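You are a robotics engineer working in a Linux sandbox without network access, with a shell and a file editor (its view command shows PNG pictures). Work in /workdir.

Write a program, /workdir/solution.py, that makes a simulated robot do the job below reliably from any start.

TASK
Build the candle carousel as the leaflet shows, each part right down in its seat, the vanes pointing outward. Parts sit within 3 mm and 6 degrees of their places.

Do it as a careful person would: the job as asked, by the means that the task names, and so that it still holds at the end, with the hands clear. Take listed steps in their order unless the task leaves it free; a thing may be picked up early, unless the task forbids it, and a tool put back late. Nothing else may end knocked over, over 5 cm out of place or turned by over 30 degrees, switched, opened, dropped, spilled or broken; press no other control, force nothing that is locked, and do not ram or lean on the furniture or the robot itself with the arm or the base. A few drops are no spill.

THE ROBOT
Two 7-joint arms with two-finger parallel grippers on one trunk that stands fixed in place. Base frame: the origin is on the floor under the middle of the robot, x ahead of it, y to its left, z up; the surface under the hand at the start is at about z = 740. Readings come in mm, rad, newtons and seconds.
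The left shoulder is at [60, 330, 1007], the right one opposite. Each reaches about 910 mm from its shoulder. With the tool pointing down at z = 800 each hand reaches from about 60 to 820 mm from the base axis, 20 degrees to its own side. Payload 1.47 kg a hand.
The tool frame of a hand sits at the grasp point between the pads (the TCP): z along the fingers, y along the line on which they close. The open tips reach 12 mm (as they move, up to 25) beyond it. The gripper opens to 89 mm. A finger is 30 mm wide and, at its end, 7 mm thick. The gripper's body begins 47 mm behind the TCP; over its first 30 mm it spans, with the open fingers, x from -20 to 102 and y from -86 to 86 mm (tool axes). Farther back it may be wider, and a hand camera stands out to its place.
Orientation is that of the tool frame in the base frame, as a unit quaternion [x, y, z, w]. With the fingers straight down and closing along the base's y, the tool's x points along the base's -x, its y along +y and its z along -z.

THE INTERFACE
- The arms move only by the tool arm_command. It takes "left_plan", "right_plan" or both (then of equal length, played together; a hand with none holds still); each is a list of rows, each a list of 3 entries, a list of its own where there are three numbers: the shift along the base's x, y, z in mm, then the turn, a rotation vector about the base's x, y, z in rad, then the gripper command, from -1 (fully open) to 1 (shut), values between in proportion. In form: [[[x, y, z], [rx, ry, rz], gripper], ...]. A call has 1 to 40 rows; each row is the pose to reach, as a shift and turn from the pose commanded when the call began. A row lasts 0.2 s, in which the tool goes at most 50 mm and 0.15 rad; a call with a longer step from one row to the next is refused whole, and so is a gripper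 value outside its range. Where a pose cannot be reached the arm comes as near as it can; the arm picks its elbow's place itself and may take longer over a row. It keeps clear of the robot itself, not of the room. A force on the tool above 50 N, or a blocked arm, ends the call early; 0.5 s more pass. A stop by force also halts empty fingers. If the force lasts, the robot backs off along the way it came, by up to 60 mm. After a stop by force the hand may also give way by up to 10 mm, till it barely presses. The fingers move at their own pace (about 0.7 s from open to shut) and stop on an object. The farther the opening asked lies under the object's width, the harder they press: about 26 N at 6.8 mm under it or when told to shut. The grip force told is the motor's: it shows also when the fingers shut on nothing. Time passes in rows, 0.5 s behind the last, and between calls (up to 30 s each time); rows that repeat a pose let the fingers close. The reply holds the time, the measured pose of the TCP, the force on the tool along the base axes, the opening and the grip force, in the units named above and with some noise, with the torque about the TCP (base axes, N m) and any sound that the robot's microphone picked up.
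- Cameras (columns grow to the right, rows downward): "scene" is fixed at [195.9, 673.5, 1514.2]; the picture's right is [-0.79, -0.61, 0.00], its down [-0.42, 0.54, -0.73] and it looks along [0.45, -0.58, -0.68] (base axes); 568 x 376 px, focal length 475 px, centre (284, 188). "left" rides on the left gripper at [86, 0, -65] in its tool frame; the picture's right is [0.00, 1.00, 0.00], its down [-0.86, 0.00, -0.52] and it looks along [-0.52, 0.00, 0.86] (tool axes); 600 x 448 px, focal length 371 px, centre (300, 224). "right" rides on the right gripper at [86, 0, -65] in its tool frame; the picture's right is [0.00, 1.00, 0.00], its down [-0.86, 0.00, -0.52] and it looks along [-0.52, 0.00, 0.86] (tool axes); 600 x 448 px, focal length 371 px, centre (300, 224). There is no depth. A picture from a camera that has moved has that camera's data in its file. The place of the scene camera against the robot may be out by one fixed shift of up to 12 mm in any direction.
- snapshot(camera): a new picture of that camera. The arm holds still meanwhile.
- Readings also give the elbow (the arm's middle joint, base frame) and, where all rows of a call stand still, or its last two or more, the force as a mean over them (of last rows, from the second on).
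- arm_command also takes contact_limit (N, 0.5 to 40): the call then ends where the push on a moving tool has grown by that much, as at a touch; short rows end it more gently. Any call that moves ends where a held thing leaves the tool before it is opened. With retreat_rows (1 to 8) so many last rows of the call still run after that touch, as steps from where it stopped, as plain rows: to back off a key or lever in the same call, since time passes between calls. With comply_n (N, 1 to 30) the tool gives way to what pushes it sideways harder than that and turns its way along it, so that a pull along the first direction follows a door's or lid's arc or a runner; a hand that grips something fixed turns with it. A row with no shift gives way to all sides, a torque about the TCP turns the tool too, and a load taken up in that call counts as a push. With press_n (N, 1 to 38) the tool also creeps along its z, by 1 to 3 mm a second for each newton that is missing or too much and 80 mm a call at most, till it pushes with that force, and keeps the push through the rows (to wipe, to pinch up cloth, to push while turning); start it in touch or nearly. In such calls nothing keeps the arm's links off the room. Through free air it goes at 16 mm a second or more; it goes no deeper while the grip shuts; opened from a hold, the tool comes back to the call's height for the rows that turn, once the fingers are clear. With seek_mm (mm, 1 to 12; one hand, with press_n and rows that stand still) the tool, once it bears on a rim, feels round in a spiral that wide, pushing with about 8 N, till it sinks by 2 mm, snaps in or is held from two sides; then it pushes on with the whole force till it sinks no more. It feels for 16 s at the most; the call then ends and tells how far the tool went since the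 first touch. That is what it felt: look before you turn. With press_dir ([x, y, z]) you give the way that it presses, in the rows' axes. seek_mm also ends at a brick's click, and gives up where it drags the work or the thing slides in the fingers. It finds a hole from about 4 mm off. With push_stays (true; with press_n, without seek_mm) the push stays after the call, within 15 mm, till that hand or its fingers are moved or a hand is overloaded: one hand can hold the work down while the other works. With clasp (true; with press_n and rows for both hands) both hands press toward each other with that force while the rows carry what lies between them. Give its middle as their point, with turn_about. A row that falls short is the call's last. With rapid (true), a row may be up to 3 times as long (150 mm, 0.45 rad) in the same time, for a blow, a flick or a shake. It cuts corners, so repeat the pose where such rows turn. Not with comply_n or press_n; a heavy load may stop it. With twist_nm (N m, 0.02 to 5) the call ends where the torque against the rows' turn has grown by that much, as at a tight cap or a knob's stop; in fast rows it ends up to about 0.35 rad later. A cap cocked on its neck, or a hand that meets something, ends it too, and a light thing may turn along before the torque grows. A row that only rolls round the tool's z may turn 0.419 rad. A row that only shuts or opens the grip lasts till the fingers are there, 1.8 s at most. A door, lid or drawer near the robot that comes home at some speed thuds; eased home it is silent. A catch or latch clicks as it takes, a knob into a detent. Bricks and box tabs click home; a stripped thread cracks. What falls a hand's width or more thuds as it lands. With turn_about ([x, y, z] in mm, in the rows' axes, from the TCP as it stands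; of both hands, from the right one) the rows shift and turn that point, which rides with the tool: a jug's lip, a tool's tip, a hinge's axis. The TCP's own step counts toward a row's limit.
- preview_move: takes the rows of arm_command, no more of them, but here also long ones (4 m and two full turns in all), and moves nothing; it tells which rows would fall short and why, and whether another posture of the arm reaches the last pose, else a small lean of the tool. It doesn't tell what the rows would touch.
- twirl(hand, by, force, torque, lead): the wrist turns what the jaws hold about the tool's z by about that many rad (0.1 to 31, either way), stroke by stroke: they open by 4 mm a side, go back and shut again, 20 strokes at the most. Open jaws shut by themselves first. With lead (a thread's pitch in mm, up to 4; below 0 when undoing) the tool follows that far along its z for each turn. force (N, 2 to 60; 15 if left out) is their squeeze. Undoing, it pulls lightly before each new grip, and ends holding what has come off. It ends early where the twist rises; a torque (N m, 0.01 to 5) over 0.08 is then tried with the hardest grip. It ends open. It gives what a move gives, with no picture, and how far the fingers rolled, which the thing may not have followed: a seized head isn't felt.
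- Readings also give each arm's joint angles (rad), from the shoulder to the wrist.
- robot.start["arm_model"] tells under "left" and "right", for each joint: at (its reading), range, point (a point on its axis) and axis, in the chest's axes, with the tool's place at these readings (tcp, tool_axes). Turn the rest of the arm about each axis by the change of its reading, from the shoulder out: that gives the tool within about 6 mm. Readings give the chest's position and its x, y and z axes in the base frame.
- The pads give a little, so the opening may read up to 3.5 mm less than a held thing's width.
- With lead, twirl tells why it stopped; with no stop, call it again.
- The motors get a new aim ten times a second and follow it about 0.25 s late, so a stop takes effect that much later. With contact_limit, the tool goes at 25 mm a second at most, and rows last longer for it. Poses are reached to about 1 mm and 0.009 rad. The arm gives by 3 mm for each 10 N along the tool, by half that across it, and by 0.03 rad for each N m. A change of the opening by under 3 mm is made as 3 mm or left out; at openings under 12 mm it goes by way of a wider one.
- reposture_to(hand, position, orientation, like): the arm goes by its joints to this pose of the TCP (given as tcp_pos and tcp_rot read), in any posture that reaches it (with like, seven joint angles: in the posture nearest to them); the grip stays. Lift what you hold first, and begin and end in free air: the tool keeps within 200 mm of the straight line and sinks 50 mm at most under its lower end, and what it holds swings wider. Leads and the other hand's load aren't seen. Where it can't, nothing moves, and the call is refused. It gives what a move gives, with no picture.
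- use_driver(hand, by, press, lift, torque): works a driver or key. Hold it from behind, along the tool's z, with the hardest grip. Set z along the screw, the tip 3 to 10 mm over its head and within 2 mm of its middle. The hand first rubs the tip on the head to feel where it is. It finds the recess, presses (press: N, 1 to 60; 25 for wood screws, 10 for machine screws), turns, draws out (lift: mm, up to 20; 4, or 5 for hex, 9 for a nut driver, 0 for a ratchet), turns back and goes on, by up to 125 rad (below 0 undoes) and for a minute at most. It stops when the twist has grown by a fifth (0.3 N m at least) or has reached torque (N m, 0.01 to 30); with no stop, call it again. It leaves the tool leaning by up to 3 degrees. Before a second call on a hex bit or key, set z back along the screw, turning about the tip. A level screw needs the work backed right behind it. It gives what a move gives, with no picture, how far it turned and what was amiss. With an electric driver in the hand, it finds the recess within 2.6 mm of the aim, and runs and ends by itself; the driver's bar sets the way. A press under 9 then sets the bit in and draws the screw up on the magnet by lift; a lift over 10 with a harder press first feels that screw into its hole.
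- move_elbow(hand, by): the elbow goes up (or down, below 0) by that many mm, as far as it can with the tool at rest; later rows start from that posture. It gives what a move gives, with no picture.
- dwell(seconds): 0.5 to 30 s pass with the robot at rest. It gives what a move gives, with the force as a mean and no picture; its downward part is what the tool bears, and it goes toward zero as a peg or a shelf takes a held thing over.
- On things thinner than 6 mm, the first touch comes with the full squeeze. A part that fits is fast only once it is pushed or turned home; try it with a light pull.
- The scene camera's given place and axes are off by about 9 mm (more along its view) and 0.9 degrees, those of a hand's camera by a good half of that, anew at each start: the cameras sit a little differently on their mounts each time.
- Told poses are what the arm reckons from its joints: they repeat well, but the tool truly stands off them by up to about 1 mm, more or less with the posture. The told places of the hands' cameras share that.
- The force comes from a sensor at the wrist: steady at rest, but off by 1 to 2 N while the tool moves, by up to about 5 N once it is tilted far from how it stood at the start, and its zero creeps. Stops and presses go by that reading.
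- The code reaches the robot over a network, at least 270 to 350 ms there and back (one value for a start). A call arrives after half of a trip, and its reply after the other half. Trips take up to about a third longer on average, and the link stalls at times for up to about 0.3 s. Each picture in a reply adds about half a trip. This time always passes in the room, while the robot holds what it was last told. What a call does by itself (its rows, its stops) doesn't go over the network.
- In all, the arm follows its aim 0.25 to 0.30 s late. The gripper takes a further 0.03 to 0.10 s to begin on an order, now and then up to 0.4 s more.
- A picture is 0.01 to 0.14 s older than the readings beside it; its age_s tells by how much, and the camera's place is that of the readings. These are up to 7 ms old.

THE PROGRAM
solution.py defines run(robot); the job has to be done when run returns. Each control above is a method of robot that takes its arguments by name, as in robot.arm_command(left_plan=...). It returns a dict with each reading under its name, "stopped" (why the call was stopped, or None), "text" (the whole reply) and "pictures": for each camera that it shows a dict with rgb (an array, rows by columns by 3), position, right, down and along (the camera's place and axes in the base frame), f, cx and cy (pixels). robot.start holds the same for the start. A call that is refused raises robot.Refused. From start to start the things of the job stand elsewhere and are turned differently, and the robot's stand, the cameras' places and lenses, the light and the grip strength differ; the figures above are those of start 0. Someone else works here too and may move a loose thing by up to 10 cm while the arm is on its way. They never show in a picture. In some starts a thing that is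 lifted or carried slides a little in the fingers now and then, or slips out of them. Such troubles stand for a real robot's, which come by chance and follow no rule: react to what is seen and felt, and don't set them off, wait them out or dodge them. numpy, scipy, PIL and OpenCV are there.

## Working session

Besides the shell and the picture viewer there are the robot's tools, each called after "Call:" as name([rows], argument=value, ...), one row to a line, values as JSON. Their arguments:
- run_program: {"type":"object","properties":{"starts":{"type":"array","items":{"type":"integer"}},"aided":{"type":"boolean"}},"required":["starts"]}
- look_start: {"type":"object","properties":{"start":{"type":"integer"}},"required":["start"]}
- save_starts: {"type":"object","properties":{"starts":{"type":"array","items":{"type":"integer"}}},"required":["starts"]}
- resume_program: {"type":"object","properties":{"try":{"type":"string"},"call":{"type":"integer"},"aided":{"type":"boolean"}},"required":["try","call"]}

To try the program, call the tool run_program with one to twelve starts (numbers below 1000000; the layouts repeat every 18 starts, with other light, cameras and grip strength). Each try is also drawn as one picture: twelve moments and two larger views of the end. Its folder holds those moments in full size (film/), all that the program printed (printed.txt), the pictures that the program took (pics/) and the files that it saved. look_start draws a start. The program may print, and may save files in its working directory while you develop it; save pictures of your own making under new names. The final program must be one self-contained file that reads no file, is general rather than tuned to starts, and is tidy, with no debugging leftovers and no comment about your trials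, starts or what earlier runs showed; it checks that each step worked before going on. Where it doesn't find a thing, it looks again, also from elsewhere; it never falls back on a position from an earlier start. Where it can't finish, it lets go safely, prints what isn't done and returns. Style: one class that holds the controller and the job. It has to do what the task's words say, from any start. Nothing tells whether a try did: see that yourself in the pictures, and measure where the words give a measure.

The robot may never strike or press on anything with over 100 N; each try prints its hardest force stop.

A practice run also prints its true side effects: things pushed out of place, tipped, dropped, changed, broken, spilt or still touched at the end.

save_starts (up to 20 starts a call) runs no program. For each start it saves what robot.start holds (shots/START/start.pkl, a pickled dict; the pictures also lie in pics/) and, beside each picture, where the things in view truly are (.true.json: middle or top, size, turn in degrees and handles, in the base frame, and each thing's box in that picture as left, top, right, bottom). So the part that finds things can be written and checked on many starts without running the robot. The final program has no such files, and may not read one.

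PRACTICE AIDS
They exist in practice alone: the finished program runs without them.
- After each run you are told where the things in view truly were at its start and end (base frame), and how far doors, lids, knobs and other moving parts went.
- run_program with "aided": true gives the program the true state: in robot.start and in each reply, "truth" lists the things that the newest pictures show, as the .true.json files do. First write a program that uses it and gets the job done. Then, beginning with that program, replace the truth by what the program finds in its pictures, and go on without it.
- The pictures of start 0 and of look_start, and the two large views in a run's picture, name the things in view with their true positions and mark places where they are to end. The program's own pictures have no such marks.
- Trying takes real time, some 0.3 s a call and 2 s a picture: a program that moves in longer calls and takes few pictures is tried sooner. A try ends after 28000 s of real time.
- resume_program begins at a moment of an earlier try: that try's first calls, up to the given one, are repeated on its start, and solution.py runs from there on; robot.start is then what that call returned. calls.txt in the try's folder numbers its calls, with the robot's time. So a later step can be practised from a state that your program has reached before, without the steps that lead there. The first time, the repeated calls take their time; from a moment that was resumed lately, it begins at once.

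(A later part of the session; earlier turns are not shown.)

```bash
cd /workdir && sed -n 400,769p src/f_job.py
```

```text
                                               angles=starts[k], end=end, origin=item.pose)
        return best

    def plan_seating(self, items, seats):
        """A plan to put one of the parts into one of the seats: the first that is cheap enough, or else the cheapest."""
        best = SimpleNamespace(cost=np.inf)
        for seat, item in product(seats, items):
            options = [option for option in grasps(item) if option.fit_for_seat]
            plan = self.cheapest(item, options, lambda hand, option: self.assess_seat(hand, seat, option.pose, item))
            plan.seat = seat
            best = min(best, plan, key=lambda other: other.cost)
            if best.cost < DEAR:
                break
        return best

    def free_places(self, item, rest):
        """Poses in which a part could rest on the table with room round it, those near the base first."""
        points, level = self.obstacles(item)[::5, :2], shift(*-apply(rest, middle(item.kind)[None])[0, :2], TABLE) @ rest
        spots = [np.array(spot, float) for spot in product(range(400, 701, 30), range(-540, 541, 30))]
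        spots = [spot for spot in spots if on_table(self.table, spot, 75)]
        clear = np.array([min(norm(points - spot, axis=1).min() - np.ptp(cloud(item.kind), axis=0).max() / 2, 50) for spot in spots])
        chosen = []
        for k in np.argsort(norm(np.array(spots) - (500, self.base.pose[1, 3]), axis=1) - 8 * clear):
            if clear[k] > 10 and len(chosen) < 4 and all(norm(spots[k] - spot) > 90 for spot in chosen):
                chosen.append(spots[k])
        return [[shift(*spot) @ turn("z", yaw) @ level for yaw in range(0, 360, 45)] for spot in chosen]

    def plan_relay(self, item, seats):
        """A plan to move a part that can't go straight into a seat to a place from which it can."""
        options, start = grasps(item), item.pose
        rests = [shift()] if item.kind in ("tree", "candle") else []
        if start[2, 2] < 0.9 or item.kind not in ("tree", "candle", "pillar", "spindle"):
            rests.insert(item.kind == "candle", shift(*-start[:2, 3], -clouds([item])[:, 2].min()) @ start)
        for targets in [targets for rest in rests for targets in self.free_places(item, rest)]:
            onward = []
            for item.pose in targets[:1] if targets[0][2, 2] == 1 and item.kind != "beam" else targets:
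                onward.append(self.plan_seating([item], seats[:1]).cost)
            item.pose = start

            def put_down(hand, option):
                costs, angles = self.assess_visits(hand, np.array(targets) @ option.pose, option, item)
                return costs + onward, angles
            plan = self.cheapest(item, options, put_down) if min(onward) < 16 else None
            if plan and plan.cost < np.inf:
                plan.target = targets[plan.end]
                return plan
        return None

    def plan_drag(self, goals, move, option, *dragged):
        """The hand, the goal and the posture over it that suit best to take hold of things and shift them."""
        least, best = np.inf, (None, None, None)
        for hand in self.hands:
            costs, angles = self.assess_visits(hand, goals, option)
            costs += self.assess_visits(hand, move @ goals, option, *dragged)[0]
            if costs.min() < least:
                least, best = costs.min(), (hand, goals[costs.argmin()], angles[costs.argmin()])
        return best

    # ------------------------------------------------------------ handling

    def refit(self, item, views, widths):
        """Fits a loose part to the pictures. Returns whether the last of them shows it."""
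        lying = item.kind == "vane" or item.pose[2, 2] < 0.95
        lean = 2.5 if lying else 0.7 * (item.kind == "spindle")
        free = freedom(item, (4, 4, 0.3 * lying), (lean, lean, 5))
        fit(views, [free], [item], self.things, widths)
        fitted = item.pose
        share, length = support(fit(views[-1:], [freedom(item, 0.7, 0.7)], [item], self.things, (5, 2)), item)
        self.note("refit", item.kind, round(share, 2), length, gap(free.pivot @ free.rest, fitted), gap(fitted, item.pose)[:3])
        item.pose = fitted
        if share < 0.3 and length > 15:
            self.lose(item)
            raise RuntimeError(f"the {item.kind} has been moved")

    def pick(self, plan):
        hand, item, option = plan.hand, plan.item, plan.grasp
        hand.plan = plan
        self.travel(hand, item.pose @ plan.held @ shift(z=-HOVER), plan.angles, option.width + option.play)
        views = [self.snap(hand)]
        self.refit(item, views, (14, 7, 3, 2))
        hand.way_out = hand.aim
        for back, step in ((22, 12), (0, 4)):
            if self.line(hand, item.pose @ plan.held @ shift(z=-back), step, contact_limit=4):
                raise RuntimeError(f"the fingers met something beside the {item.kind}")
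            views.append(self.snap(hand))
            self.refit(item, views, (7, 3, 2))
        standing = inv(hand.pose) @ item.pose
        self.set_grip(hand, 0)
        self.note("gripped", item.kind, hand.opening, gap(inv(plan.held), standing))
        if not min(option.width, GRIPS[item.kind].width) - 3.5 < hand.opening < option.width + 2:
            self.set_grip(hand, option.width + option.play)
            self.lose(item)
            raise RuntimeError(f"the grip on the {item.kind} isn't right")
        # The pads centre the part and turn it flat to them; within their plane it stays as it stood.
        pads = shift(z=tip(option.width) - 8)
        offset = gap(np.eye(4), inv(pads) @ standing @ plan.held @ pads) * (1, 0, 1, 0, 1, 0)
        plan.origin = item.pose
        item.pose, item.parent, hand.load = pads @ screw(offset) @ inv(plan.held @ pads), hand, item
        hand.way_out = shift(z=LIFT) @ hand.aim
        self.back_out(hand)

    def release(self, hand, pose, parent=None, play=6):
        item, hand.load = hand.load, None
        item.pose, item.parent = pose, parent
        self.set_grip(hand, max(hand.opening, hand.plan.grasp.width) + play)
        hand.way_out = hand.aim @ shift(z=-RETREAT)

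    def set_down(self, hand, targets):
        """Leaves the held part at the best of some poses."""
        goals = np.array(targets) @ inv(hand.load.pose)
        costs, angles = self.assess_visits(hand, goals, hand.plan.grasp)
        k = costs.argmin() if costs.min() < np.inf else 0
        self.travel(hand, shift(z=LIFT) @ goals[k], inverse(hand.arm, hand.side, shift(z=LIFT) @ goals[k:k + 1], angles[k:k + 1]
                                                             if costs[k] < np.inf else None)[0][0])
        hand.way_out = hand.aim
        if not self.line(hand, shift(z=12) @ goals[k], 5, contact_limit=3):
            self.line(hand, shift(z=-2) @ goals[k], 1.5, contact_limit=2.5)
        self.release(hand, targets[k])
        self.back_out(hand)

    def over(self, hand, seat, height, aside=shift()):
        """The tool pose that holds the part so high over its seat."""
        return self.seat_pose(seat) @ aside @ shift(z=height) @ hand.plan.spin @ inv(hand.load.pose)

    def offset(self, hand, seat):
        """Where the held part is, seen from its seat."""
        return (inv(self.seat_pose(seat)) @ located(hand.load))[:3, 3]

    def hover(self, hand, seat):
        """Brings the held part over its seat and measures both. Returns the picture."""
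        for _ in range(3):
            costs, angles = self.assess_seat(hand, seat, inv(hand.load.pose), slack=2)
            if np.isinf(costs.min()):
                costs, angles = self.assess_seat(hand, seat, hand.plan.held, slack=2)
            k = np.argmin(costs + 0.12 * norm(angles - hand.angles, axis=1))
            if np.isinf(costs[k]):
                raise RuntimeError(f"the {seat.kind}'s seat can't be reached")
            hand.plan.spin = turn("z", GRIPS[seat.kind].spins[k])
            self.travel(hand, self.over(hand, seat, hover_height(seat)), angles[k])
            if seat.kind == "spindle":
                self.show_load(hand)
                self.travel(hand, self.over(hand, seat, hover_height(seat)), angles[k])
            views = [self.snap(hand)]
            slid = self.measure_load(hand, views, keep=seat.kind == "spindle")
            if not self.measure_assembly(views, (14, 7, 3, 2)):
                self.find_base_again(hand)
            elif not (slid and seat.kind == "spindle"):
                return views
        raise RuntimeError(f"the {seat.kind} and its seat can't be measured")

    def enter(self, hand, seat, rim):
        """Feels for the hole at one of a seat's rims. Returns the offset from the seat's axis at which the part went in."""
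        sight = (inv(self.seat_pose(seat)) @ located(hand.camera))[:3, 3] - self.offset(hand, seat)
        along = sight[:2] / norm(sight[:2])
        lean = 0 if rim == seat.rims[0] else 1 / (seat.rims[0] - rim)
        for k, (ahead, across) in enumerate(FEELING):
            x, y = ahead * along + across * along[::-1] * (-1, 1)
            aside = screw(np.array([x, y, rim, lean * y, -lean * x, 0])) @ shift(z=-rim)
            self.line(hand, self.over(hand, seat, rim + 3, aside), 2, **({} if k else {"contact_limit": 4}))
            above = self.offset(hand, seat)
            self.line(hand, self.over(hand, seat, rim - 6, aside), 1, contact_limit=6)
            height = self.offset(hand, seat)[2] - rim
            self.note("try", seat.kind, (ahead, across), above - (x, y, rim + 3), self.offset(hand, seat) - (x, y, rim))
            if height < -4:
                return aside
            if height > 0.8:
                # The part hangs lower than it seemed, which means farther along the line of sight.
                hand.load.pose = hand.load.pose @ shift(*-hand.plan.spin[:3, :3].T @ sight * height / sight[2])
            self.line(hand, shift(z=3 - min(height, 0)) @ hand.aim, 3)
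        return None

    def insert(self, hand, seat, views):
        """Lowers the held part through the rims of its seat. Returns whether it has gone down to the bottom."""
        spindle, aside = seat.kind == "spindle", shift()
        hand.way_out = hand.aim
        for rim in seat.rims:
            first = rim == seat.rims[0]
            self.line(hand, self.over(hand, seat, rim + (6 if first else 30), aside), 5, contact_limit=6)
            views = views[:1] + [self.snap(hand)]
            if self.measure_load(hand, views[1:], keep=spindle) and spindle and first:
                return False
            if not self.measure_assembly(views[1:] + views[:1]):
                return False
            aside = self.enter(hand, seat, rim)
            if aside is None:
                return False
        for limit in (3, 7, 14):
            self.line(hand, self.over(hand, seat, -4, aside), 1.2, contact_limit=limit)
            self.note("DOWN", seat.kind, self.offset(hand, seat))
            if self.offset(hand, seat)[2] < 1.5:
                break
        found = self.measure_assembly([self.snap(hand)])
        offset = self.offset(hand, seat)
        return found and norm(offset[:2]) < 5 and offset[2] < min(seat.rims[-1] - 3, 8)

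    def place(self, hand, seat):
        """Puts the held part into a seat and checks that it sits right down in it."""
        for _ in range(3):
            if self.insert(hand, seat, self.hover(hand, seat)):
                break
            self.note("AGAIN", seat.kind)
            self.back_out(hand)
            self.show_load(hand)
        else:
            raise RuntimeError(f"the {seat.kind} doesn't go into its seat")
        seat.part = hand.load
        self.release(hand, seat.pose @ hand.plan.spin, self.carrier(seat))
        views = [self.snap(hand)]
        self.back_out(hand)
        views.append(self.snap(hand))
        self.measure_assembly(views)
        self.check_seat(seat, views)

    def check_seat(self, seat, views):
        """Counts a part as loose again if the pictures show it standing proud of its seat, or as lost if it's gone."""
        share, length, measured = self.measure_seated(seat, views)
        gone, proud = share < 0.2, measured[2, 3] - seat.pose[2, 3] > (4.5 if seat.kind == "vane" else 3.3) and share > 0.5
        if length > 40 and (gone or proud) and not any(item.parent is seat.part for item in self.things):
            item, seat.part = seat.part, None
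            item.pose, item.parent = located(item.parent) @ measured, None
            if gone:
                self.lose(item)
            raise RuntimeError(f"a {seat.kind} isn't right down in its seat")

    def draw_base_in(self, towards):
        """Slides the base a little nearer to a shoulder, by an empty candle cup. Returns whether there was room for it."""
        built = self.assembly()
        others = self.obstacles(*built)
        others = others[others[:, 2] < TABLE + 50, :2] - self.base.pose[:2, 3]
        moves = sorted(np.vstack([circle(44, 24), circle(30, 24)]), key=lambda move: norm(self.base.pose[:2, 3] + move - towards))
        moves = [move for move in moves if move[0] < -20 and norm(others - move, axis=1).min() > 121]
        cups = [self.seat_pose(seat) for seat in self.seats if seat.kind == "candle" and not seat.part]
        if not moves or not cups:
            return False
        move, option = shift(*moves[0]), grasp(0, None, 23, 7, ROUND)
        cup = max(cups, key=lambda pose: pose[:2, 3] @ moves[0])
        goals = np.array([cup @ shift(z=-33) @ turn("z", spin) @ other.pose for other in square_grasps("candle")[:7] for spin in ROUND])
        hand, goal, angles = self.plan_drag(goals, move, option, *built)
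        if hand is None:
            return False
        self.note("DRAG", hand.name, 0, moves[0])
        held = inv(self.base.pose) @ goal
        self.travel(hand, goal @ shift(z=-HOVER), angles, 30)
        if not self.measure_assembly([self.snap(hand)], (14, 7, 3, 2)):
            self.find_base_again(hand)
            return True
        hand.way_out = hand.aim
        if self.line(hand, self.base.pose @ held, 5, contact_limit=4):
            raise RuntimeError("the fingers met something beside the cup")
        self.set_grip(hand, 0)
        before, self.drawn_in = hand.pose[:2, 3], True
        self.line(hand, move @ hand.aim, 3, contact_limit=15)
        self.base.pose = shift(*hand.pose[:2, 3] - before) @ self.base.pose
        self.set_grip(hand, 30)
        hand.way_out = hand.aim @ shift(z=-HOVER)
        self.back_out(hand)
        if not self.measure_assembly([self.snap(hand)], (24, 12, 6, 3, 2)):
            self.find_base_again(hand)
        return True

    def slide_clear(self, item):
        """Slides a part that lies too near other things into the open, with the fingertips pressed on it."""
        points, own = self.obstacles(item), clouds([item])
        near = KDTree(points[points[:, 2] < own[:, 2].max() + 20, :2])
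        moves = [move for move in circle(45, 24) if on_table(self.table, own[:, :2] + move, 10).all()]
        gaps = np.array([[near.query(own[::3, :2] + share * move)[0].min() for share in (0.3, 0.6, 1)] for move in moves])
        if not moves or own[:, 2].max() > TABLE + 30:
            raise RuntimeError(f"no {item.kind} can be reached and put in")
        move = shift(*moves[np.argmax(gaps.min(1) + np.minimum(gaps[:, -1], 35) - 0.1 * norm(own.mean(0)[:2] + moves - (520, 0), axis=1))])
        top = own.mean(0)
        top[2] = own[norm(own[:, :2] - top[:2], axis=1) < 18, 2].max() + 2
        goals = np.array([shift(*top) @ turn("z", spin) @ DOWN @ shift(z=-tip(0)) for spin in ROUND])
        hand, goal, angles = self.plan_drag(goals, move, grasp(0, None, 0, 0, ROUND), item)
        if hand is None:
            raise RuntimeError(f"the {item.kind} can't be reached")
        self.note("SLIDE", item.kind, hand.name, move[:2, 3], top)
        self.travel(hand, goal @ shift(z=-HOVER), angles, 20)
        held = inv(item.pose) @ goal
        self.refit(item, [self.snap(hand)], (14, 7, 3, 2))
        self.set_grip(hand, 0)
        hand.way_out = hand.aim
        if self.line(hand, item.pose @ held @ shift(z=top[2] - TABLE - 2), 4, contact_limit=3):
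            self.line(hand, move @ hand.aim, 4, press_n=4)
            hand.aim, hand.way_out = hand.pose, hand.pose @ shift(z=-HOVER)
        self.lose(item)
        self.back_out(hand)

    # ------------------------------------------------------------ building

    def put_in(self, kind):
        """Gets one more part of this kind into its seat, or at least prepares the way for that."""
        if not self.loose(kind) or self.last_seen is not None:
            self.search()
        items = sorted(self.loose(kind), key=lambda item: centre(item)[0] - 20 * centre(item)[2])
        if not items:
            raise RuntimeError(f"a {kind} can't be found")
        seats = [seat for seat in self.seats if seat.kind == kind and not seat.part]
        if kind != "vane":
            seats = [max(seats, key=lambda seat: self.seat_pose(seat)[0, 3])]
        plan = self.plan_seating(items, seats)
        shoulder = self.hands[int(centre(items[0])[1] < 0)].arm.points[0, :2]
        if kind == "candle" and plan.cost > 6 and not self.drawn_in and self.base.pose[0, 3] > 580 and self.draw_base_in(shoulder):
            return
        for item in items if plan.cost > (DEAR if kind == "candle" else 99) else []:
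            relay = self.plan_relay(item, seats)
            if relay and relay.cost < plan.cost:
                self.note("RELAY", kind, relay.hand.name, round(relay.cost, 1), relay.target[:3, 3])
                self.carry_out(relay, lambda: self.set_down(relay.hand, [relay.target]))
                return
        if plan.cost < np.inf:
            self.note("PLAN", kind, plan.hand.name, round(plan.cost, 1), "pitch", round(np.degrees(np.arcsin(0.9999 * plan.held[2, 0]))))
            self.carry_out(plan, lambda: self.place(plan.hand, plan.seat))
        elif items[0].pose[2, 2] < 0.9 or self.base.pose[0, 3] < 560 or not self.draw_base_in(shoulder):
            self.slide_clear(items[0])

    def carry_out(self, plan, put):
        """Picks a part and puts it somewhere. A hand and grasp that fail count as dearer from then on."""
        key = plan.item.kind, plan.hand.name, round(plan.grasp.cost)
        self.failures[key] += 1
        self.pick(plan)
        put()
        self.failures.clear()

    def let_go(self):
        """Leaves tight spots and puts down what a hand holds: where it came from, or on a free place."""
        for hand in self.hands:
            self.back_out(hand)
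            if hand.load:
                self.set_down(hand, [hand.plan.origin])

    def inspect(self):
        """Looks at the finished carousel from several sides and checks every seat."""
        point = self.base.pose[:3, 3] + (0, 0, 100)
        views = [view for hand in self.hands[::-1] for view in self.look_around(hand, point, 340, (89,) * 3, pitches=(-30, -15, 0))]
        self.measure_assembly(views)
        for seat in self.seats[::-1]:
            self.check_seat(seat, views)

    def build(self):
        """Works through the leaflet's steps, and has another go where something goes wrong."""
        setbacks = {}
        while True:
            kind = next((seat.kind for seat in self.seats if not seat.part), None)
            filled = sum(seat.part is not None for seat in self.seats)
            setbacks[filled] = setbacks.get(filled, -1) + 1
            if setbacks[filled] > 7:
                return
            try:
                self.let_go()
                if kind is None:
                    return self.inspect()
                self.put_in(kind)
            except (RuntimeError, self.robot.Refused) as trouble:
                self.note("TROUBLE", trouble)
                print("Setback:", trouble)

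    def run(self):
        for step in (self.survey, self.build, self.let_go, *(partial(self.park, hand) for hand in self.hands)):
            try:
                if self.base or step != self.build:
                    step()
            except (RuntimeError, self.robot.Refused) as trouble:
                self.note("TROUBLE", trouble)
                print("Stopped:", trouble)
        undone = [seat.kind for seat in self.seats if not seat.part]
        print("Not in their seats: " + ", ".join(undone) if undone else "The carousel is built.")


def run(robot):
    CarouselBuilder(robot).run()
```

```bash
cd /workdir && cat src/a_geom.py src/b_parts.py
```

```text
"""Builds the candle carousel with two arms, guided by the cameras on the hands.

Lengths are in mm and poses are 4 x 4 matrices. A part's frame has z up and its origin under its middle.
"""
from collections import Counter
from contextlib import suppress
from functools import cache, partial
from itertools import product
from types import SimpleNamespace

import cv2
import numpy as np
from numpy.linalg import inv, norm
from scipy.spatial import ConvexHull, KDTree
from scipy.spatial.transform import Rotation

TABLE = 740.0
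SIDE = {"left": 1, "right": -1}


# ---------------------------------------------------------------- geometry

def frame(turn, at):
    """Pose(s) from rotation matrices and positions."""
    pose = np.zeros(np.shape(turn)[:-2] + (4, 4))
    pose[..., :3, :3], pose[..., :3, 3], pose[..., 3, 3] = turn, at, 1
    return pose


def shift(x=0.0, y=0.0, z=0.0):
    return frame(np.eye(3), (x, y, z))


def screw(step):
    """Pose from a shift and a rotation vector."""
    return frame(Rotation.from_rotvec(step[3:]).as_matrix(), step[:3])


def turn(axis, degrees):
    return screw(np.radians(degrees) * np.eye(6)["xyz".index(axis) + 3])


def gap(start, end):
    """Shift and rotation vector that lead from one pose to another, in the outer axes."""
    relative = end[..., :3, :3] @ np.swapaxes(start[..., :3, :3], -1, -2)
    return np.concatenate([end[..., :3, 3] - start[..., :3, 3], Rotation.from_matrix(relative).as_rotvec()], -1)


def between(start, end, share):
    step = gap(start, end) * share
    return frame(screw(step)[:3, :3] @ start[:3, :3], start[:3, 3] + step[:3])


def apply(pose, points):
    return points @ np.swapaxes(pose[..., :3, :3], -1, -2) + pose[..., None, :3, 3]


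DOWN = turn("y", 180)


# ---------------------------------------------------------------- shapes

def lathe(*profile, at=(0, 0), corners=32, phase=0.0):
    """Corner points of a body of revolution, from (radius, height) pairs."""
    angles = np.radians(phase + np.arange(corners) * 360 / corners)
    return np.array([(at[0] + r * np.cos(a), at[1] + r * np.sin(a), z) for r, z in profile for a in angles])


def block(xs, ys, zs):
    return np.array(list(product(xs, ys, zs)), float)


def circle(radius, count, phase=0.0):
    return lathe((radius, 0), corners=count, phase=phase)[:, :2]


def piece(colour, points, traced=True):
    """A convex piece of one colour. Only the outlines of traced pieces are sought in pictures."""
    flat = np.ptp(points[:, 2]) == 0
    hull = ConvexHull(np.vstack([points, points - (0, 0, 0.01)]) if flat else points)
    return SimpleNamespace(colour=colour, points=points, traced=traced, flat=flat,
                           planes=np.unique(hull.equations.round(5), axis=0))


def plate(colour, outline, height):
    """An upright prism that is traced by the rim of its top."""
    return [piece(colour, np.vstack([outline, outline + (0, 0, height)]), False), piece(colour, outline + (0, 0, height))]


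def hole(radius, z, at=(0, 0), **form):
    return piece("dark", lathe((radius, z), at=at, **form))


def rack(length, width, height, screws):
    return [piece("brown", block((-length / 2, length / 2), (-width / 2, width / 2), (0, height)))] + [
        piece("white", lathe((3.2, height + 0.5), at=(x, 0))) for x in (-screws, screws)]


def tip(opening):
    """How far the fingers reach beyond the tool's origin."""
    return np.sqrt(55 ** 2 - (opening / 2 - 9) ** 2) - 30


def fingers(opening):
    end, pieces = tip(opening) - 2.2, []
    for side in (-1, 1):
        for x, ys, zs, traced in ((14.8, (0.13, 2.25), (-38, 1.13), True), (15.67, (2.25, 7), (-38, 0), True),
                                  (7.5, (7, 14), (-38, -8.9), True), (22, (2, 40), (-50, -32), False)):
            pieces.append(piece("black", block((-x, x), side * (opening / 2 + np.array(ys)), end + np.array(zs)), traced))
    return pieces


CUPS, PILLAR_HOLES, TREE_HOLES, VANE_HOLES = circle(85, 4, 45), circle(66, 2), circle(30, 3, 90), circle(18.5, 6)
BLADE = np.array([(x, s * y, z) for x, y in ((34, 9.1), (87.8, 20.8), (97.8, 12)) for s in (-1, 1) for z in (-1, 1)])
SHAPES = {
    "base": plate("brown", lathe((116.9, 0), corners=8, phase=22.5), 22) + [hole(5.28, 21.7, at) for at in PILLAR_HOLES]
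    + [piece("brass", lathe((14.3, 24.6))), piece("brass", lathe((2.5, 24), (2.5, 32)), False)]
    + [piece("brass", lathe(*form, at=at)) for at in CUPS for form in ([(17.2, 24.6)], [(9.7, 24), (9.7, 40)])],
    "turntable": plate("white", lathe((43.7, 0), corners=64), 10) + [hole(3.05, 9.6, at) for at in TREE_HOLES]
    + [piece("white", lathe((9, 10), (9, 32)), False), hole(3.1, 31)],
    "tree": [piece("green", lathe((11.35, 13.5), (11.35, 23.4))), piece("green", lathe((9.1, 23.4), (9.1, 34.8))),
             piece("green", lathe((6.55, 34.8), (6.55, 42.4), (0.8, 55.5))), piece("brown", lathe((1.9, 0), (2.7, 0.8), (2.7, 13.5)))],
    "pillar": [piece("wood", lathe((9, 13), (9, 133))), piece("wood", lathe((5, 133), (5, 143.5), (4, 146))),
               piece("wood", lathe((4, 0), (5, 2.5), (5, 13)))]
    + [piece("red", lathe((9.05, z - 1.6), (9.05, z + 1.6))) for z in (26.8, 34.8, 110.7, 118.7)],
    "beam": plate("red", block((-82, 82), (-12, 12), [0]), 14) + [hole(3.4, 13.3)] + [hole(5.4, 13.3, at) for at in PILLAR_HOLES],
    "spindle": [piece("brass", lathe((1.3, 0), (2.8, 3.5), (2.8, 127))), piece("brass", lathe((7.9, 127), (7.9, 141))),
                piece("brass", lathe((2.8, 141), (2.8, 161), (1.8, 164)))],
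    "candle": [piece("red", lathe((5.65, 0), (6.75, 1.1), (6.75, 60), (2.3, 67)))],
    "hub": plate("red", lathe((27.3, 0), corners=48), 16) + [hole(3.2, 15.5)]
    + [hole(5.33, 15.5, at, corners=4, phase=45 + 60 * k) for k, at in enumerate(VANE_HOLES)],
    "vane": [piece("wood", block((-4.9, 36.6), (-5, 5), (0, 11.2))), piece("wood", apply(shift(z=5.6) @ turn("x", 30), BLADE)),
             piece("wood", block((-3.5, 3.5), (-3.5, 3.5), (-11.7, 0)))],
    "vane rack": rack(200, 22, 22, 92), "candle rack": rack(210, 30, 19, 97),
    "pillar rack": rack(180, 30, 29.5, 82), "tree rack": rack(170, 30, 13.5, 77),
    "leaflet": [piece("paper", apply(turn("y", 29.8), block((0, 3), (-213, 213), (0, 305))))],
}


def thing(kind, pose, parent=None, pieces=None):
    """Something with a pose, which is relative to its parent (a hand or the part it sits on) if it has one."""
    return SimpleNamespace(kind=kind, pose=pose, parent=parent, pieces=SHAPES[kind] if pieces is None else pieces)


def located(item, view=None):
    """Pose in the base frame. A view's hand counts where it was when the picture was taken."""
    if view is not None and item is view.hand:
        return view.tool
    return item.pose if item.parent is None else located(item.parent, view) @ item.pose


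def lineage(item):
    return [] if item is None else [item] + lineage(item.parent)
```

```bash
cd /workdir && cat src/c_vision.py src/d_search.py
```

```text
# ---------------------------------------------------------------- pictures

FOCAL, CENTRE = 370.6, np.array([299.5, 223.5])
MOUNT = shift(86.3, 0, -64.5) @ turn("y", -31.13) @ turn("z", 90)
TABLE_GREY = 140.0
# Colour clusters: middle and spread of log lightness, log red/green and log green/blue, with the table as grey.
TINTS = {
    "table": [(4.95, 0.0, 0.0, 0.17, 0.025, 0.03), (4.35, 0.0, 0.0, 0.3, 0.04, 0.045)],
    "white": [(5.4, 0.01, 0.01, 0.11, 0.025, 0.03)],
    "paper": [(5.2, 0.04, 0.085, 0.12, 0.025, 0.03), (4.92, 0.06, 0.13, 0.14, 0.025, 0.035)],
    "brown": [(3.71, 0.45, 0.31, 0.35, 0.08, 0.09), (4.48, 0.37, 0.26, 0.15, 0.04, 0.05), (4.62, 0.3, 0.2, 0.16, 0.05, 0.04)],
    "wood": [(4.45, 0.35, 0.49, 0.22, 0.05, 0.06), (4.76, 0.27, 0.42, 0.13, 0.04, 0.05),
             (5.04, 0.18, 0.36, 0.11, 0.035, 0.045), (5.23, 0.11, 0.28, 0.11, 0.035, 0.05)],
    "brass": [(3.72, 0.55, 1.1, 0.25, 0.13, 0.26), (4.25, 0.39, 1.03, 0.25, 0.08, 0.24),
              (4.73, 0.26, 0.87, 0.14, 0.05, 0.1), (5.1, 0.12, 0.64, 0.16, 0.06, 0.12)],
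    "red": [(3.75, 1.5, 0.13, 0.3, 0.22, 0.07), (4.42, 1.07, 0.04, 0.16, 0.12, 0.06), (4.72, 0.72, 0.03, 0.2, 0.17, 0.05)],
    "green": [(3.85, -0.68, 0.6, 0.25, 0.14, 0.12)],
    "dark": [(2.9, 0.2, 0.04, 0.3, 0.3, 0.08)],
}
TINT_NAMES = np.array([name for name, clusters in TINTS.items() for _ in clusters])
TINT_FORMS = np.vstack(list(TINTS.values())).astype(np.float32)


def tints(rgb):
    """For each pixel, the chance that it belongs to each colour cluster."""
    log = np.log(np.maximum(rgb, 0) + 12)
    score = -np.log(TINT_FORMS[:, 3:]).sum(1)
    for k, value in enumerate((log.mean(-1), log[..., 0] - log[..., 1], log[..., 1] - log[..., 2])):
        score = score - 4 * np.log1p(((value[..., None] - TINT_FORMS[:, k]) / TINT_FORMS[:, k + 3]) ** 2 / 7)
    chance = np.exp(score - score.max(-1, keepdims=True))
    return chance / chance.sum(-1, keepdims=True)


def project(points):
    return points[..., :2] / np.maximum(points[..., 2:], 1.0) * FOCAL + CENTRE


def in_picture(pixels, border=5):
    return (abs(pixels - CENTRE) < CENTRE - border).all(-1)


def in_camera(item, view):
    return inv(located(view.hand.camera, view)) @ located(item, view)


def contour(flat, points, step):
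    """Evenly spaced points on the convex outline that the points have in a projection, and its outward normals."""
    first = cv2.convexHull(flat.astype(np.float32), returnPoints=False)[:, 0]
    second = np.roll(first, -1)
    sides = flat[second] - flat[first]
    lengths = norm(sides, axis=1) + 1e-9
    ends = np.cumsum(lengths)
    count = int(np.clip(ends[-1] / step, 8, 300))
    along = (np.arange(count) + 0.5) * ends[-1] / count
    k = np.searchsorted(ends, along)
    rest = ((ends[k] - along) / lengths[k])[:, None]
    return points[first[k]] * rest + points[second[k]] * (1 - rest), sides[k, ::-1] * (1, -1) / lengths[k, None]


def first_hits(view, things, pixels):
    """Depth and colour of the nearest piece that each pixel looks at, and the id of the thing it belongs to."""
    depth, colour, owner = np.full(len(pixels), np.inf), np.full(len(pixels), "", "U8"), np.zeros(len(pixels), int)
    rays = np.c_[(pixels - CENTRE) / FOCAL, np.ones(len(pixels))]
    for item in things:
        pose = in_camera(item, view)
        eye = inv(pose)[:3, 3]
        for part in item.pieces:
            corners = project(apply(pose, part.points))
            near = np.flatnonzero(((pixels >= corners.min(0)) & (pixels <= corners.max(0))).all(1))
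            if len(near):
                slope = rays[near] @ pose[:3, :3] @ part.planes[:, :3].T + 1e-12
                reach = -(part.planes[:, :3] @ eye + part.planes[:, 3]) / slope
                enter, leave = np.where(slope < 0, reach, 0).max(1), np.where(slope > 0, reach, np.inf).min(1)
                front = enter - 1.5 * (part.colour == "dark")
                hit = (enter < leave) & (front < depth[near])
                depth[near[hit]], colour[near[hit]], owner[near[hit]] = front[hit], part.colour, id(item)
    return depth, colour, owner


def outline(view, item, others):
    """The points of a thing's outlines that should show against another colour."""
    pose, rows = in_camera(item, view), [np.zeros((0, 6))]
    for k, part in enumerate(item.pieces):
        corners = apply(pose, part.points)
        if part.traced and corners[:, 2].min() > 5:
            points, normals = contour(project(corners), part.points, 3)
            rows.append(np.c_[points, normals, np.full(len(points), k)])
    rows = np.vstack(rows)
    rows = rows[in_picture(project(apply(pose, rows[:, :3])))]
    seen, normals, index = apply(pose, rows[:, :3]), rows[:, 3:5], rows[:, 5].astype(int)
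    own = np.array([part.colour for part in item.pieces])[index]
    things = [item] + [other for other in others + [view.fingers] if other is not item]
    both = np.vstack([project(seen) - 2.5 * normals, project(seen) + 2.5 * normals])
    (_, depth), (inner, outer), (owner, _) = (np.split(values, 2) for values in first_hits(view, things, both))
    keep = (owner == id(item)) & (inner == own) & (outer != own) & (outer != "black") & (depth > seen[:, 2] - 4)
    return SimpleNamespace(view=view, item=item, points=rows[keep, :3], normals=normals[keep], index=index[keep],
                           colour=own[keep], beyond=outer[keep])


def find_edges(trace, width):
    """Seeks each outline point's edge across the outline, within so many pixels."""
    seen = apply(in_camera(trace.item, trace.view), trace.points)
    trace.slack = np.clip(0.65 * FOCAL / np.median(seen[:, 2]), 1.3, 3) if trace.item.kind != "fingers" else 1.3
    pixels, width = project(seen), max(width, round(trace.slack + 0.7))
    offsets = np.arange(-width - 3, width + 3.1, 0.5)
    spots = (pixels[:, None] + offsets[:, None] * trace.normals[:, None]).astype(np.float32)
    strips = cv2.remap(trace.view.image, spots, None, cv2.INTER_LINEAR, borderMode=cv2.BORDER_REPLICATE)
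    mirroring = trace.item.kind == "spindle"
    own = np.isin(TINT_NAMES, ["dark"] + ["brown", "wood"] * mirroring + [part.colour for part in trace.item.pieces])
    match = (tints(strips) * (own & (trace.beyond[:, None] != TINT_NAMES))[:, None]).sum(-1)
    if mirroring:
        unlike = np.clip(norm(strips - strips[:, -3:].mean(1, keepdims=True), axis=-1) / 30 - 0.3, 0, 1)
        match = np.where(trace.beyond[:, None] == "", np.maximum(match, unlike), match)
    lightness = 2.0 * (trace.colour == "white") - np.isin(trace.colour, ("dark", "black"))
    match = np.where(lightness[:, None], lightness[:, None] * np.log(strips.sum(-1) + 30), match)
    change = norm(strips[:, 4:-8] - strips[:, 8:-4], axis=-1)
    fall = match[:, 2:-10] - match[:, 10:-2]
    merit = np.clip(fall, 0, 0.6) * np.sqrt(change) * np.exp(-0.3 * (offsets[6:-6] / width) ** 2)
    row, best = np.arange(len(pixels)), merit.argmax(1)
    window = strips[row[:, None], best[:, None] + np.arange(1, 12)]
    across = window[:, :2].mean(1) - window[:, -2:].mean(1)
    slope = np.maximum(-np.diff(np.einsum("ijk,ik->ij", window, across)), 0) ** 2
    offset = offsets[best + 6] + slope @ (np.arange(10) / 2 - 2.25) / (slope.sum(1) + 1e-9)
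    trace.edges = pixels + offset[:, None] * trace.normals
    trace.found = (fall[row, best] > 0.25) & (change[row, best] > 6)


def misses(trace):
    """How far each outline point lies from its edge, and how that changes with the point's place before the camera."""
    seen = apply(in_camera(trace.item, trace.view), trace.points)
    slope = np.c_[trace.normals, -(trace.normals * seen[:, :2]).sum(1) / seen[:, 2]] * FOCAL / seen[:, 2:]
    return ((project(seen) - trace.edges) * trace.normals).sum(1), slope, seen


def freedom(item, shifts, degrees, pivot=None):
    """How far a thing may be off its pose, along and about the axes of a pivot frame (else its parent's, at its origin)."""
    pivot = shift(*item.pose[:3, 3]) if pivot is None else pivot
    spread = np.r_[np.broadcast_to(shifts, 3), np.radians(np.broadcast_to(degrees, 3))]
    return SimpleNamespace(item=item, spread=spread, pivot=pivot, rest=inv(pivot) @ item.pose)


def fit(views, freedoms, traced, others, widths=(8, 4, 2)):
    """Moves the free things till the outlines of the traced ones lie on the edges in the pictures."""
    steps, prior = np.zeros((len(freedoms), 6)), np.concatenate([free.spread + 1e-6 for free in freedoms]) ** -2.0
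    for width in widths:
        traces = [outline(view, view.fingers if item == "fingers" else item, others) for view in views for item in traced]
        traces = [trace for trace in traces if len(trace.points)]
        for trace in traces:
            find_edges(trace, width)
        for scale in (width / 2, width / 3, width / 4, width / 4):
            normal, pull = np.diag(prior), -prior * steps.ravel()
            for trace in traces:
                miss, slope, seen = misses(trace)
                jac = np.zeros((len(miss), len(freedoms), 6))
                camera = trace.view.hand.camera
                for k, free in enumerate(freedoms):
                    sign = any(free.item is link for link in lineage(trace.item)) - (free.item is camera)
                    if sign:
                        axes = in_camera(free.item, trace.view) @ inv(free.rest)
                        lever = np.cross(seen - axes[:3, 3], slope)
                        jac[:, k] = sign * np.c_[slope @ axes[:3, :3], lever @ axes[:3, :3]]
                jac = jac.reshape(len(miss), -1)
                weight = trace.found / (1 + (miss / max(scale, trace.slack / 2.6)) ** 2) / max(scale, 1.5) ** 2
                # Blur and glare may swell or shrink a whole outline a little, which tells nothing about the pose.
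                swell = weight / np.sqrt(weight.sum() + 0.5 ** -2)
                normal += jac.T @ (jac * weight[:, None]) - np.outer(swell @ jac, swell @ jac)
                pull -= jac.T @ (miss * weight) - (swell @ jac) * (swell @ miss)
            steps += np.linalg.solve(normal, pull).reshape(-1, 6)
            for free, step in zip(freedoms, steps):
                free.item.pose = free.pivot @ screw(step) @ free.rest
    return traces


def align_tip(view, item, pivot):
    """Swings a held rod about the pivot's y till its tip lies where it shows against a plain ground."""
    end, root = project(apply(in_camera(item, view), np.array([(0, 0, 0), (0, 0, 30)])))
    along, steps = (end - root) / norm(end - root), np.arange(-26, 26, 0.5)
    spots = end + steps[:, None, None] * along + np.outer((-1.5, 0, 1.5, -12, 12), along[::-1] * (1, -1))
    strips = cv2.remap(view.image, spots.astype(np.float32), None, cv2.INTER_LINEAR, borderMode=cv2.BORDER_REPLICATE)
    unlike = norm(strips[:, :3, None] - strips[:, None, 3:], axis=-1).min(2).mean(1)
    near = np.cumsum(np.minimum(unlike, 24) - 12).argmax()
    fall = np.maximum(-np.gradient(unlike), 0) ** 2 * (abs(steps - steps[near] + 1) < 3)
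    if abs(steps[near]) < 18:
        poses = [pivot @ turn("y", angle) @ inv(pivot) @ item.pose for angle in np.arange(-6, 6, 0.05)]
        reach = (project(apply(inv(view.hand.camera.pose) @ np.array(poses), item.pieces[0].points)) - end) @ along
        item.pose = poses[abs(reach.max(1) - fall @ steps / (fall.sum() + 1e-9)).argmin()]


def support(traces, item):
    """The share of a thing's visible outline that lies on edges (small pieces count more), and its length in points."""
    hits = total = count = 0
    for trace in traces:
        if trace.item is item:
            weight = np.bincount(trace.index)[trace.index] ** -0.5
            hits += weight @ (trace.found & (abs(misses(trace)[0]) < trace.slack))
            total, count = total + weight.sum(), count + len(weight)
    return hits / max(total, 1e-9), count


# ---------------------------------------------------------------- finding things

CELL, CORNER, GRID = 2.0, np.array([220.0, -760.0]), (400, 760)
FIXTURES = {"leaflet": 1, "vane rack": 2, "candle rack": 1, "pillar rack": 1, "tree rack": 1}
PARTS = {"turntable": 1, "tree": 3, "pillar": 2, "beam": 1, "spindle": 1, "candle": 4, "hub": 1, "vane": 6}

def vane_rest(height, pitch, roll):
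    return shift(z=height) @ turn("y", pitch) @ turn("x", roll), 360


# The ways in which a thing may rest: its pose over the table, and the turn after which it looks the same.
RESTS = {
    "leaflet": [(turn("z", -45), 90)], "base": [(shift(), 180)], "vane rack": [(shift(), 180)], "candle rack": [(shift(), 180)],
    "pillar rack": [(shift(), 180)], "tree rack": [(shift(), 180)], "turntable": [(shift(), 120)],
    "tree": [(shift(), 1)], "pillar": [(shift(z=17), 1)], "beam": [(shift(), 180)], "spindle": [(shift(z=4), 1)],
    "candle": [(shift(z=4), 1)], "hub": [(shift(), 60)],
    "vane": [vane_rest(22.6, 4, 0), vane_rest(11.7, 7.7, -38.9), vane_rest(12.3, 9.5, -30)],
}
FALLEN = {
    "tree": [(shift(z=15.5) @ turn("y", 100.6), 360), (shift(z=11.35) @ turn("y", 90), 360)],
    "pillar": [(shift(z=9) @ turn("y", 90), 180)], "spindle": [(shift(z=2.7) @ turn("y", 87.7), 360)],
    "candle": [(shift(z=6.75) @ turn("y", 90), 360)],
    "vane": [vane_rest(8.8, 0, -60.8), vane_rest(5.5, -6.9, -81.9), vane_rest(5.7, -8.3, 90), vane_rest(11.3, 0, 131.2),
             vane_rest(16, 5.6, 147), vane_rest(12.3, 0, 166.6)],
}


def middle(kind):
    points = np.vstack([part.points for part in SHAPES[kind]])
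    return (points.min(0) + points.max(0)) / 2


def centre(item):
    return apply(located(item), middle(item.kind)[None])[0]


def depth_in(item, points):
    """How deep each point lies in a thing; below zero outside it."""
    local = apply(inv(located(item)), points)
    return np.max([-(local @ part.planes[:, :3].T + part.planes[:, 3]).max(1) for part in item.pieces], 0)


def probes(kind, rest):
    """Points that show a resting thing's main colour, and points beside it or in its holes that don't."""
    item, inside, outside = thing(kind, rest), [], []
    for part in item.pieces:
        points = apply(rest, part.points)
        size = np.ptp(points, axis=0)
        if part.colour == item.pieces[0].colour and part.traced:
            rim, normals = contour(points[:, :2], points, max(size[:2].max() / 8, 5))
            if size[2] > 2 * size[:2].max():
                rim[:, 2] = points[:, 2].min() + size[2] * np.linspace(0.2, 0.9, len(rim))
            margin = np.c_[normals, np.zeros(len(rim))] * max(size[:2].max() / 40, 2.5)
            inside.append(rim - margin)
            outside.append(rim + 1.8 * margin)
        elif part.flat and part.colour != "white":
            outside.append(np.tile(points.mean(0), (2, 1)))
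    return np.vstack(inside), np.vstack(outside)


def colour_map(views, colour, height):
    """Over the table's grid: how well the pictures agree that there is this colour at this height."""
    total = np.zeros(GRID[::-1] + (2,), np.float32)
    lens = np.array([[FOCAL, 0, CENTRE[0]], [0, FOCAL, CENTRE[1]], [0, 0, 1]])
    for view in views:
        if colour not in view.layers:
            free = np.ones(view.image.shape[:2], np.float32)
            for part in view.fingers.pieces:
                corners = project(apply(in_camera(view.fingers, view), part.points))
                cv2.fillConvexPoly(free, cv2.convexHull(corners.astype(np.int32)), 0)
            chances = tints(view.image)
            view.layers = {name: (255 * np.dstack([chances[..., TINT_NAMES == name].sum(-1) * free, free])).astype(np.uint8)
                           for name in set(TINT_NAMES)}
        pose = inv(located(view.hand.camera, view)) @ shift(*CORNER, height) @ np.diag([CELL, CELL, 1, 1])
        total += cv2.warpPerspective(view.layers[colour], lens @ pose[:3, [0, 1, 3]], GRID,
                                     flags=cv2.INTER_LINEAR | cv2.WARP_INVERSE_MAP)
    return (total[..., 0] / np.maximum(total[..., 1], 128)).T.copy()


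def table_top(views):
    """The low and the high corner of the rectangle that the table's grey fills."""
    grey, corners = colour_map(views, "table", TABLE) + colour_map(views, "white", TABLE), []
    for profile in (np.percentile(grey, 60, axis=1), np.percentile(grey, 70, axis=0)):
        total = np.cumsum(profile - 0.35)
        end = np.argmax(total - np.minimum.accumulate(total))
        corners.append((total[:end + 1].argmin(), end))
    return CORNER + CELL * np.transpose(corners)


def on_table(table, points, margin=0):
    return ((points[..., :2] > table[0] + margin) & (points[..., :2] < table[1] - margin)).all(-1)


def guesses(views, kind, rest, period, maps, table):
    """The poses in this rest at which the colours fit best, each with its score."""
    colour = SHAPES[kind][0].colour
    rest = shift(*-apply(rest, middle(kind)[None])[0, :2], TABLE) @ rest
    inside, outside = probes(kind, rest)
    points = np.vstack([inside, outside])
    weights = np.r_[np.full(len(inside), 1 / len(inside)), np.full(len(outside), -1 / len(outside))]
    levels = (np.round(np.r_[points[:, 2], np.median(inside[:, 2])] / 5) * 5).astype(int)
    for level in set(levels):
        if (colour, level) not in maps:
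            maps[colour, level] = colour_map(views, colour, level)
    reach = norm(points[:, :2], axis=1).max()
    stride = 1 + int(reach / 70)
    cells = np.argwhere(cv2.blur(maps[colour, levels[-1]], (int(reach / 4) + 1,) * 2)[::stride, ::stride] > 0.15) * stride
    cells = cells[on_table(table, CORNER + CELL * cells, -10)]
    yaws = np.arange(0, period, np.clip(250 / reach, 3, 10))
    scores, index = np.zeros((len(yaws), len(cells)), np.float32), cells @ (GRID[1], 1)
    for score, yaw in zip(scores, yaws):
        offsets = np.round(apply(turn("z", yaw), points)[:, :2] / CELL).astype(int) @ (GRID[1], 1)
        for offset, level, weight in zip(offsets, levels, weights):
            score += weight * maps[colour, level].take(index + offset, mode="clip")
    best, found = scores.max(0), []
    while len(cells) and best.max() > 0.2 and len(found) < 30:
        k = best.argmax()
        found.append((best[k], shift(*CORNER + CELL * cells[k]) @ turn("z", yaws[scores[:, k].argmax()]) @ rest))
        best[norm(cells - cells[k], axis=1) * CELL < max(12, reach / 2)] = 0
    return found


def overlaps(item, others):
    """Whether a thing would share its room with one of the others; parts may stand in racks."""
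    points = item.pieces[0].points
    heart = (points.min(0) + points.max(0)) / 2
    core = apply(located(item), np.vstack([heart + share * (points - heart) for share in (0.1, 0.3, 0.5, 0.7)]))
    return any((depth_in(other, core) > -1).mean() > 0.3 or other.kind == item.kind and other.parent is None
               and norm((centre(other) - centre(item)) * (1, 1, 0.3)) < 13 for other in others)


def best_views(views, item):
    """The views that show most of a thing's outline."""
    showing = [view for view in views if in_picture(project(apply(in_camera(item, view), item.pieces[0].points))).any()]
    return sorted(showing, key=lambda view: -len(outline(view, item, []).points))[:4]


def discover(views, wanted, known, table, fallen=False):
    """Finds up to the wanted number of each kind in the pictures, besides the known things."""
    maps, checked, found = {}, [], []
    for kind, count in wanted.items():
        rests = RESTS[kind] + FALLEN.get(kind, []) * fallen
        options = [guess for rest, period in rests for guess in guesses(views, kind, rest, period, maps, table)]
        options = [(score, thing(kind, pose)) for score, pose in sorted(options, key=lambda guess: -guess[0])]
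        for score, item in [option for option in options if not overlaps(option[1], known)][:count + 4 + 2 * len(rests)]:
            lean = {"vane": 1, "spindle": 1.5, "pillar": 0.4}.get(kind, 0.05)
            traces = fit(best_views(views, item), [freedom(item, (5, 5, 0.05), (lean, lean, 8))], [item], known, (6, 3, 2))
            share, length = support(traces, item)
            item.info = (round(float(score), 2), round(share, 2), length)
            if share > (0.45 if fallen else 0.4) and length > 15:
                checked.append((2 * share + score, item))
    for _, item in sorted(checked, key=lambda pair: -pair[0]):
        if sum(other.kind == item.kind for other in found) < wanted[item.kind] and not overlaps(item, known + found):
            found.append(item)
    return found
```

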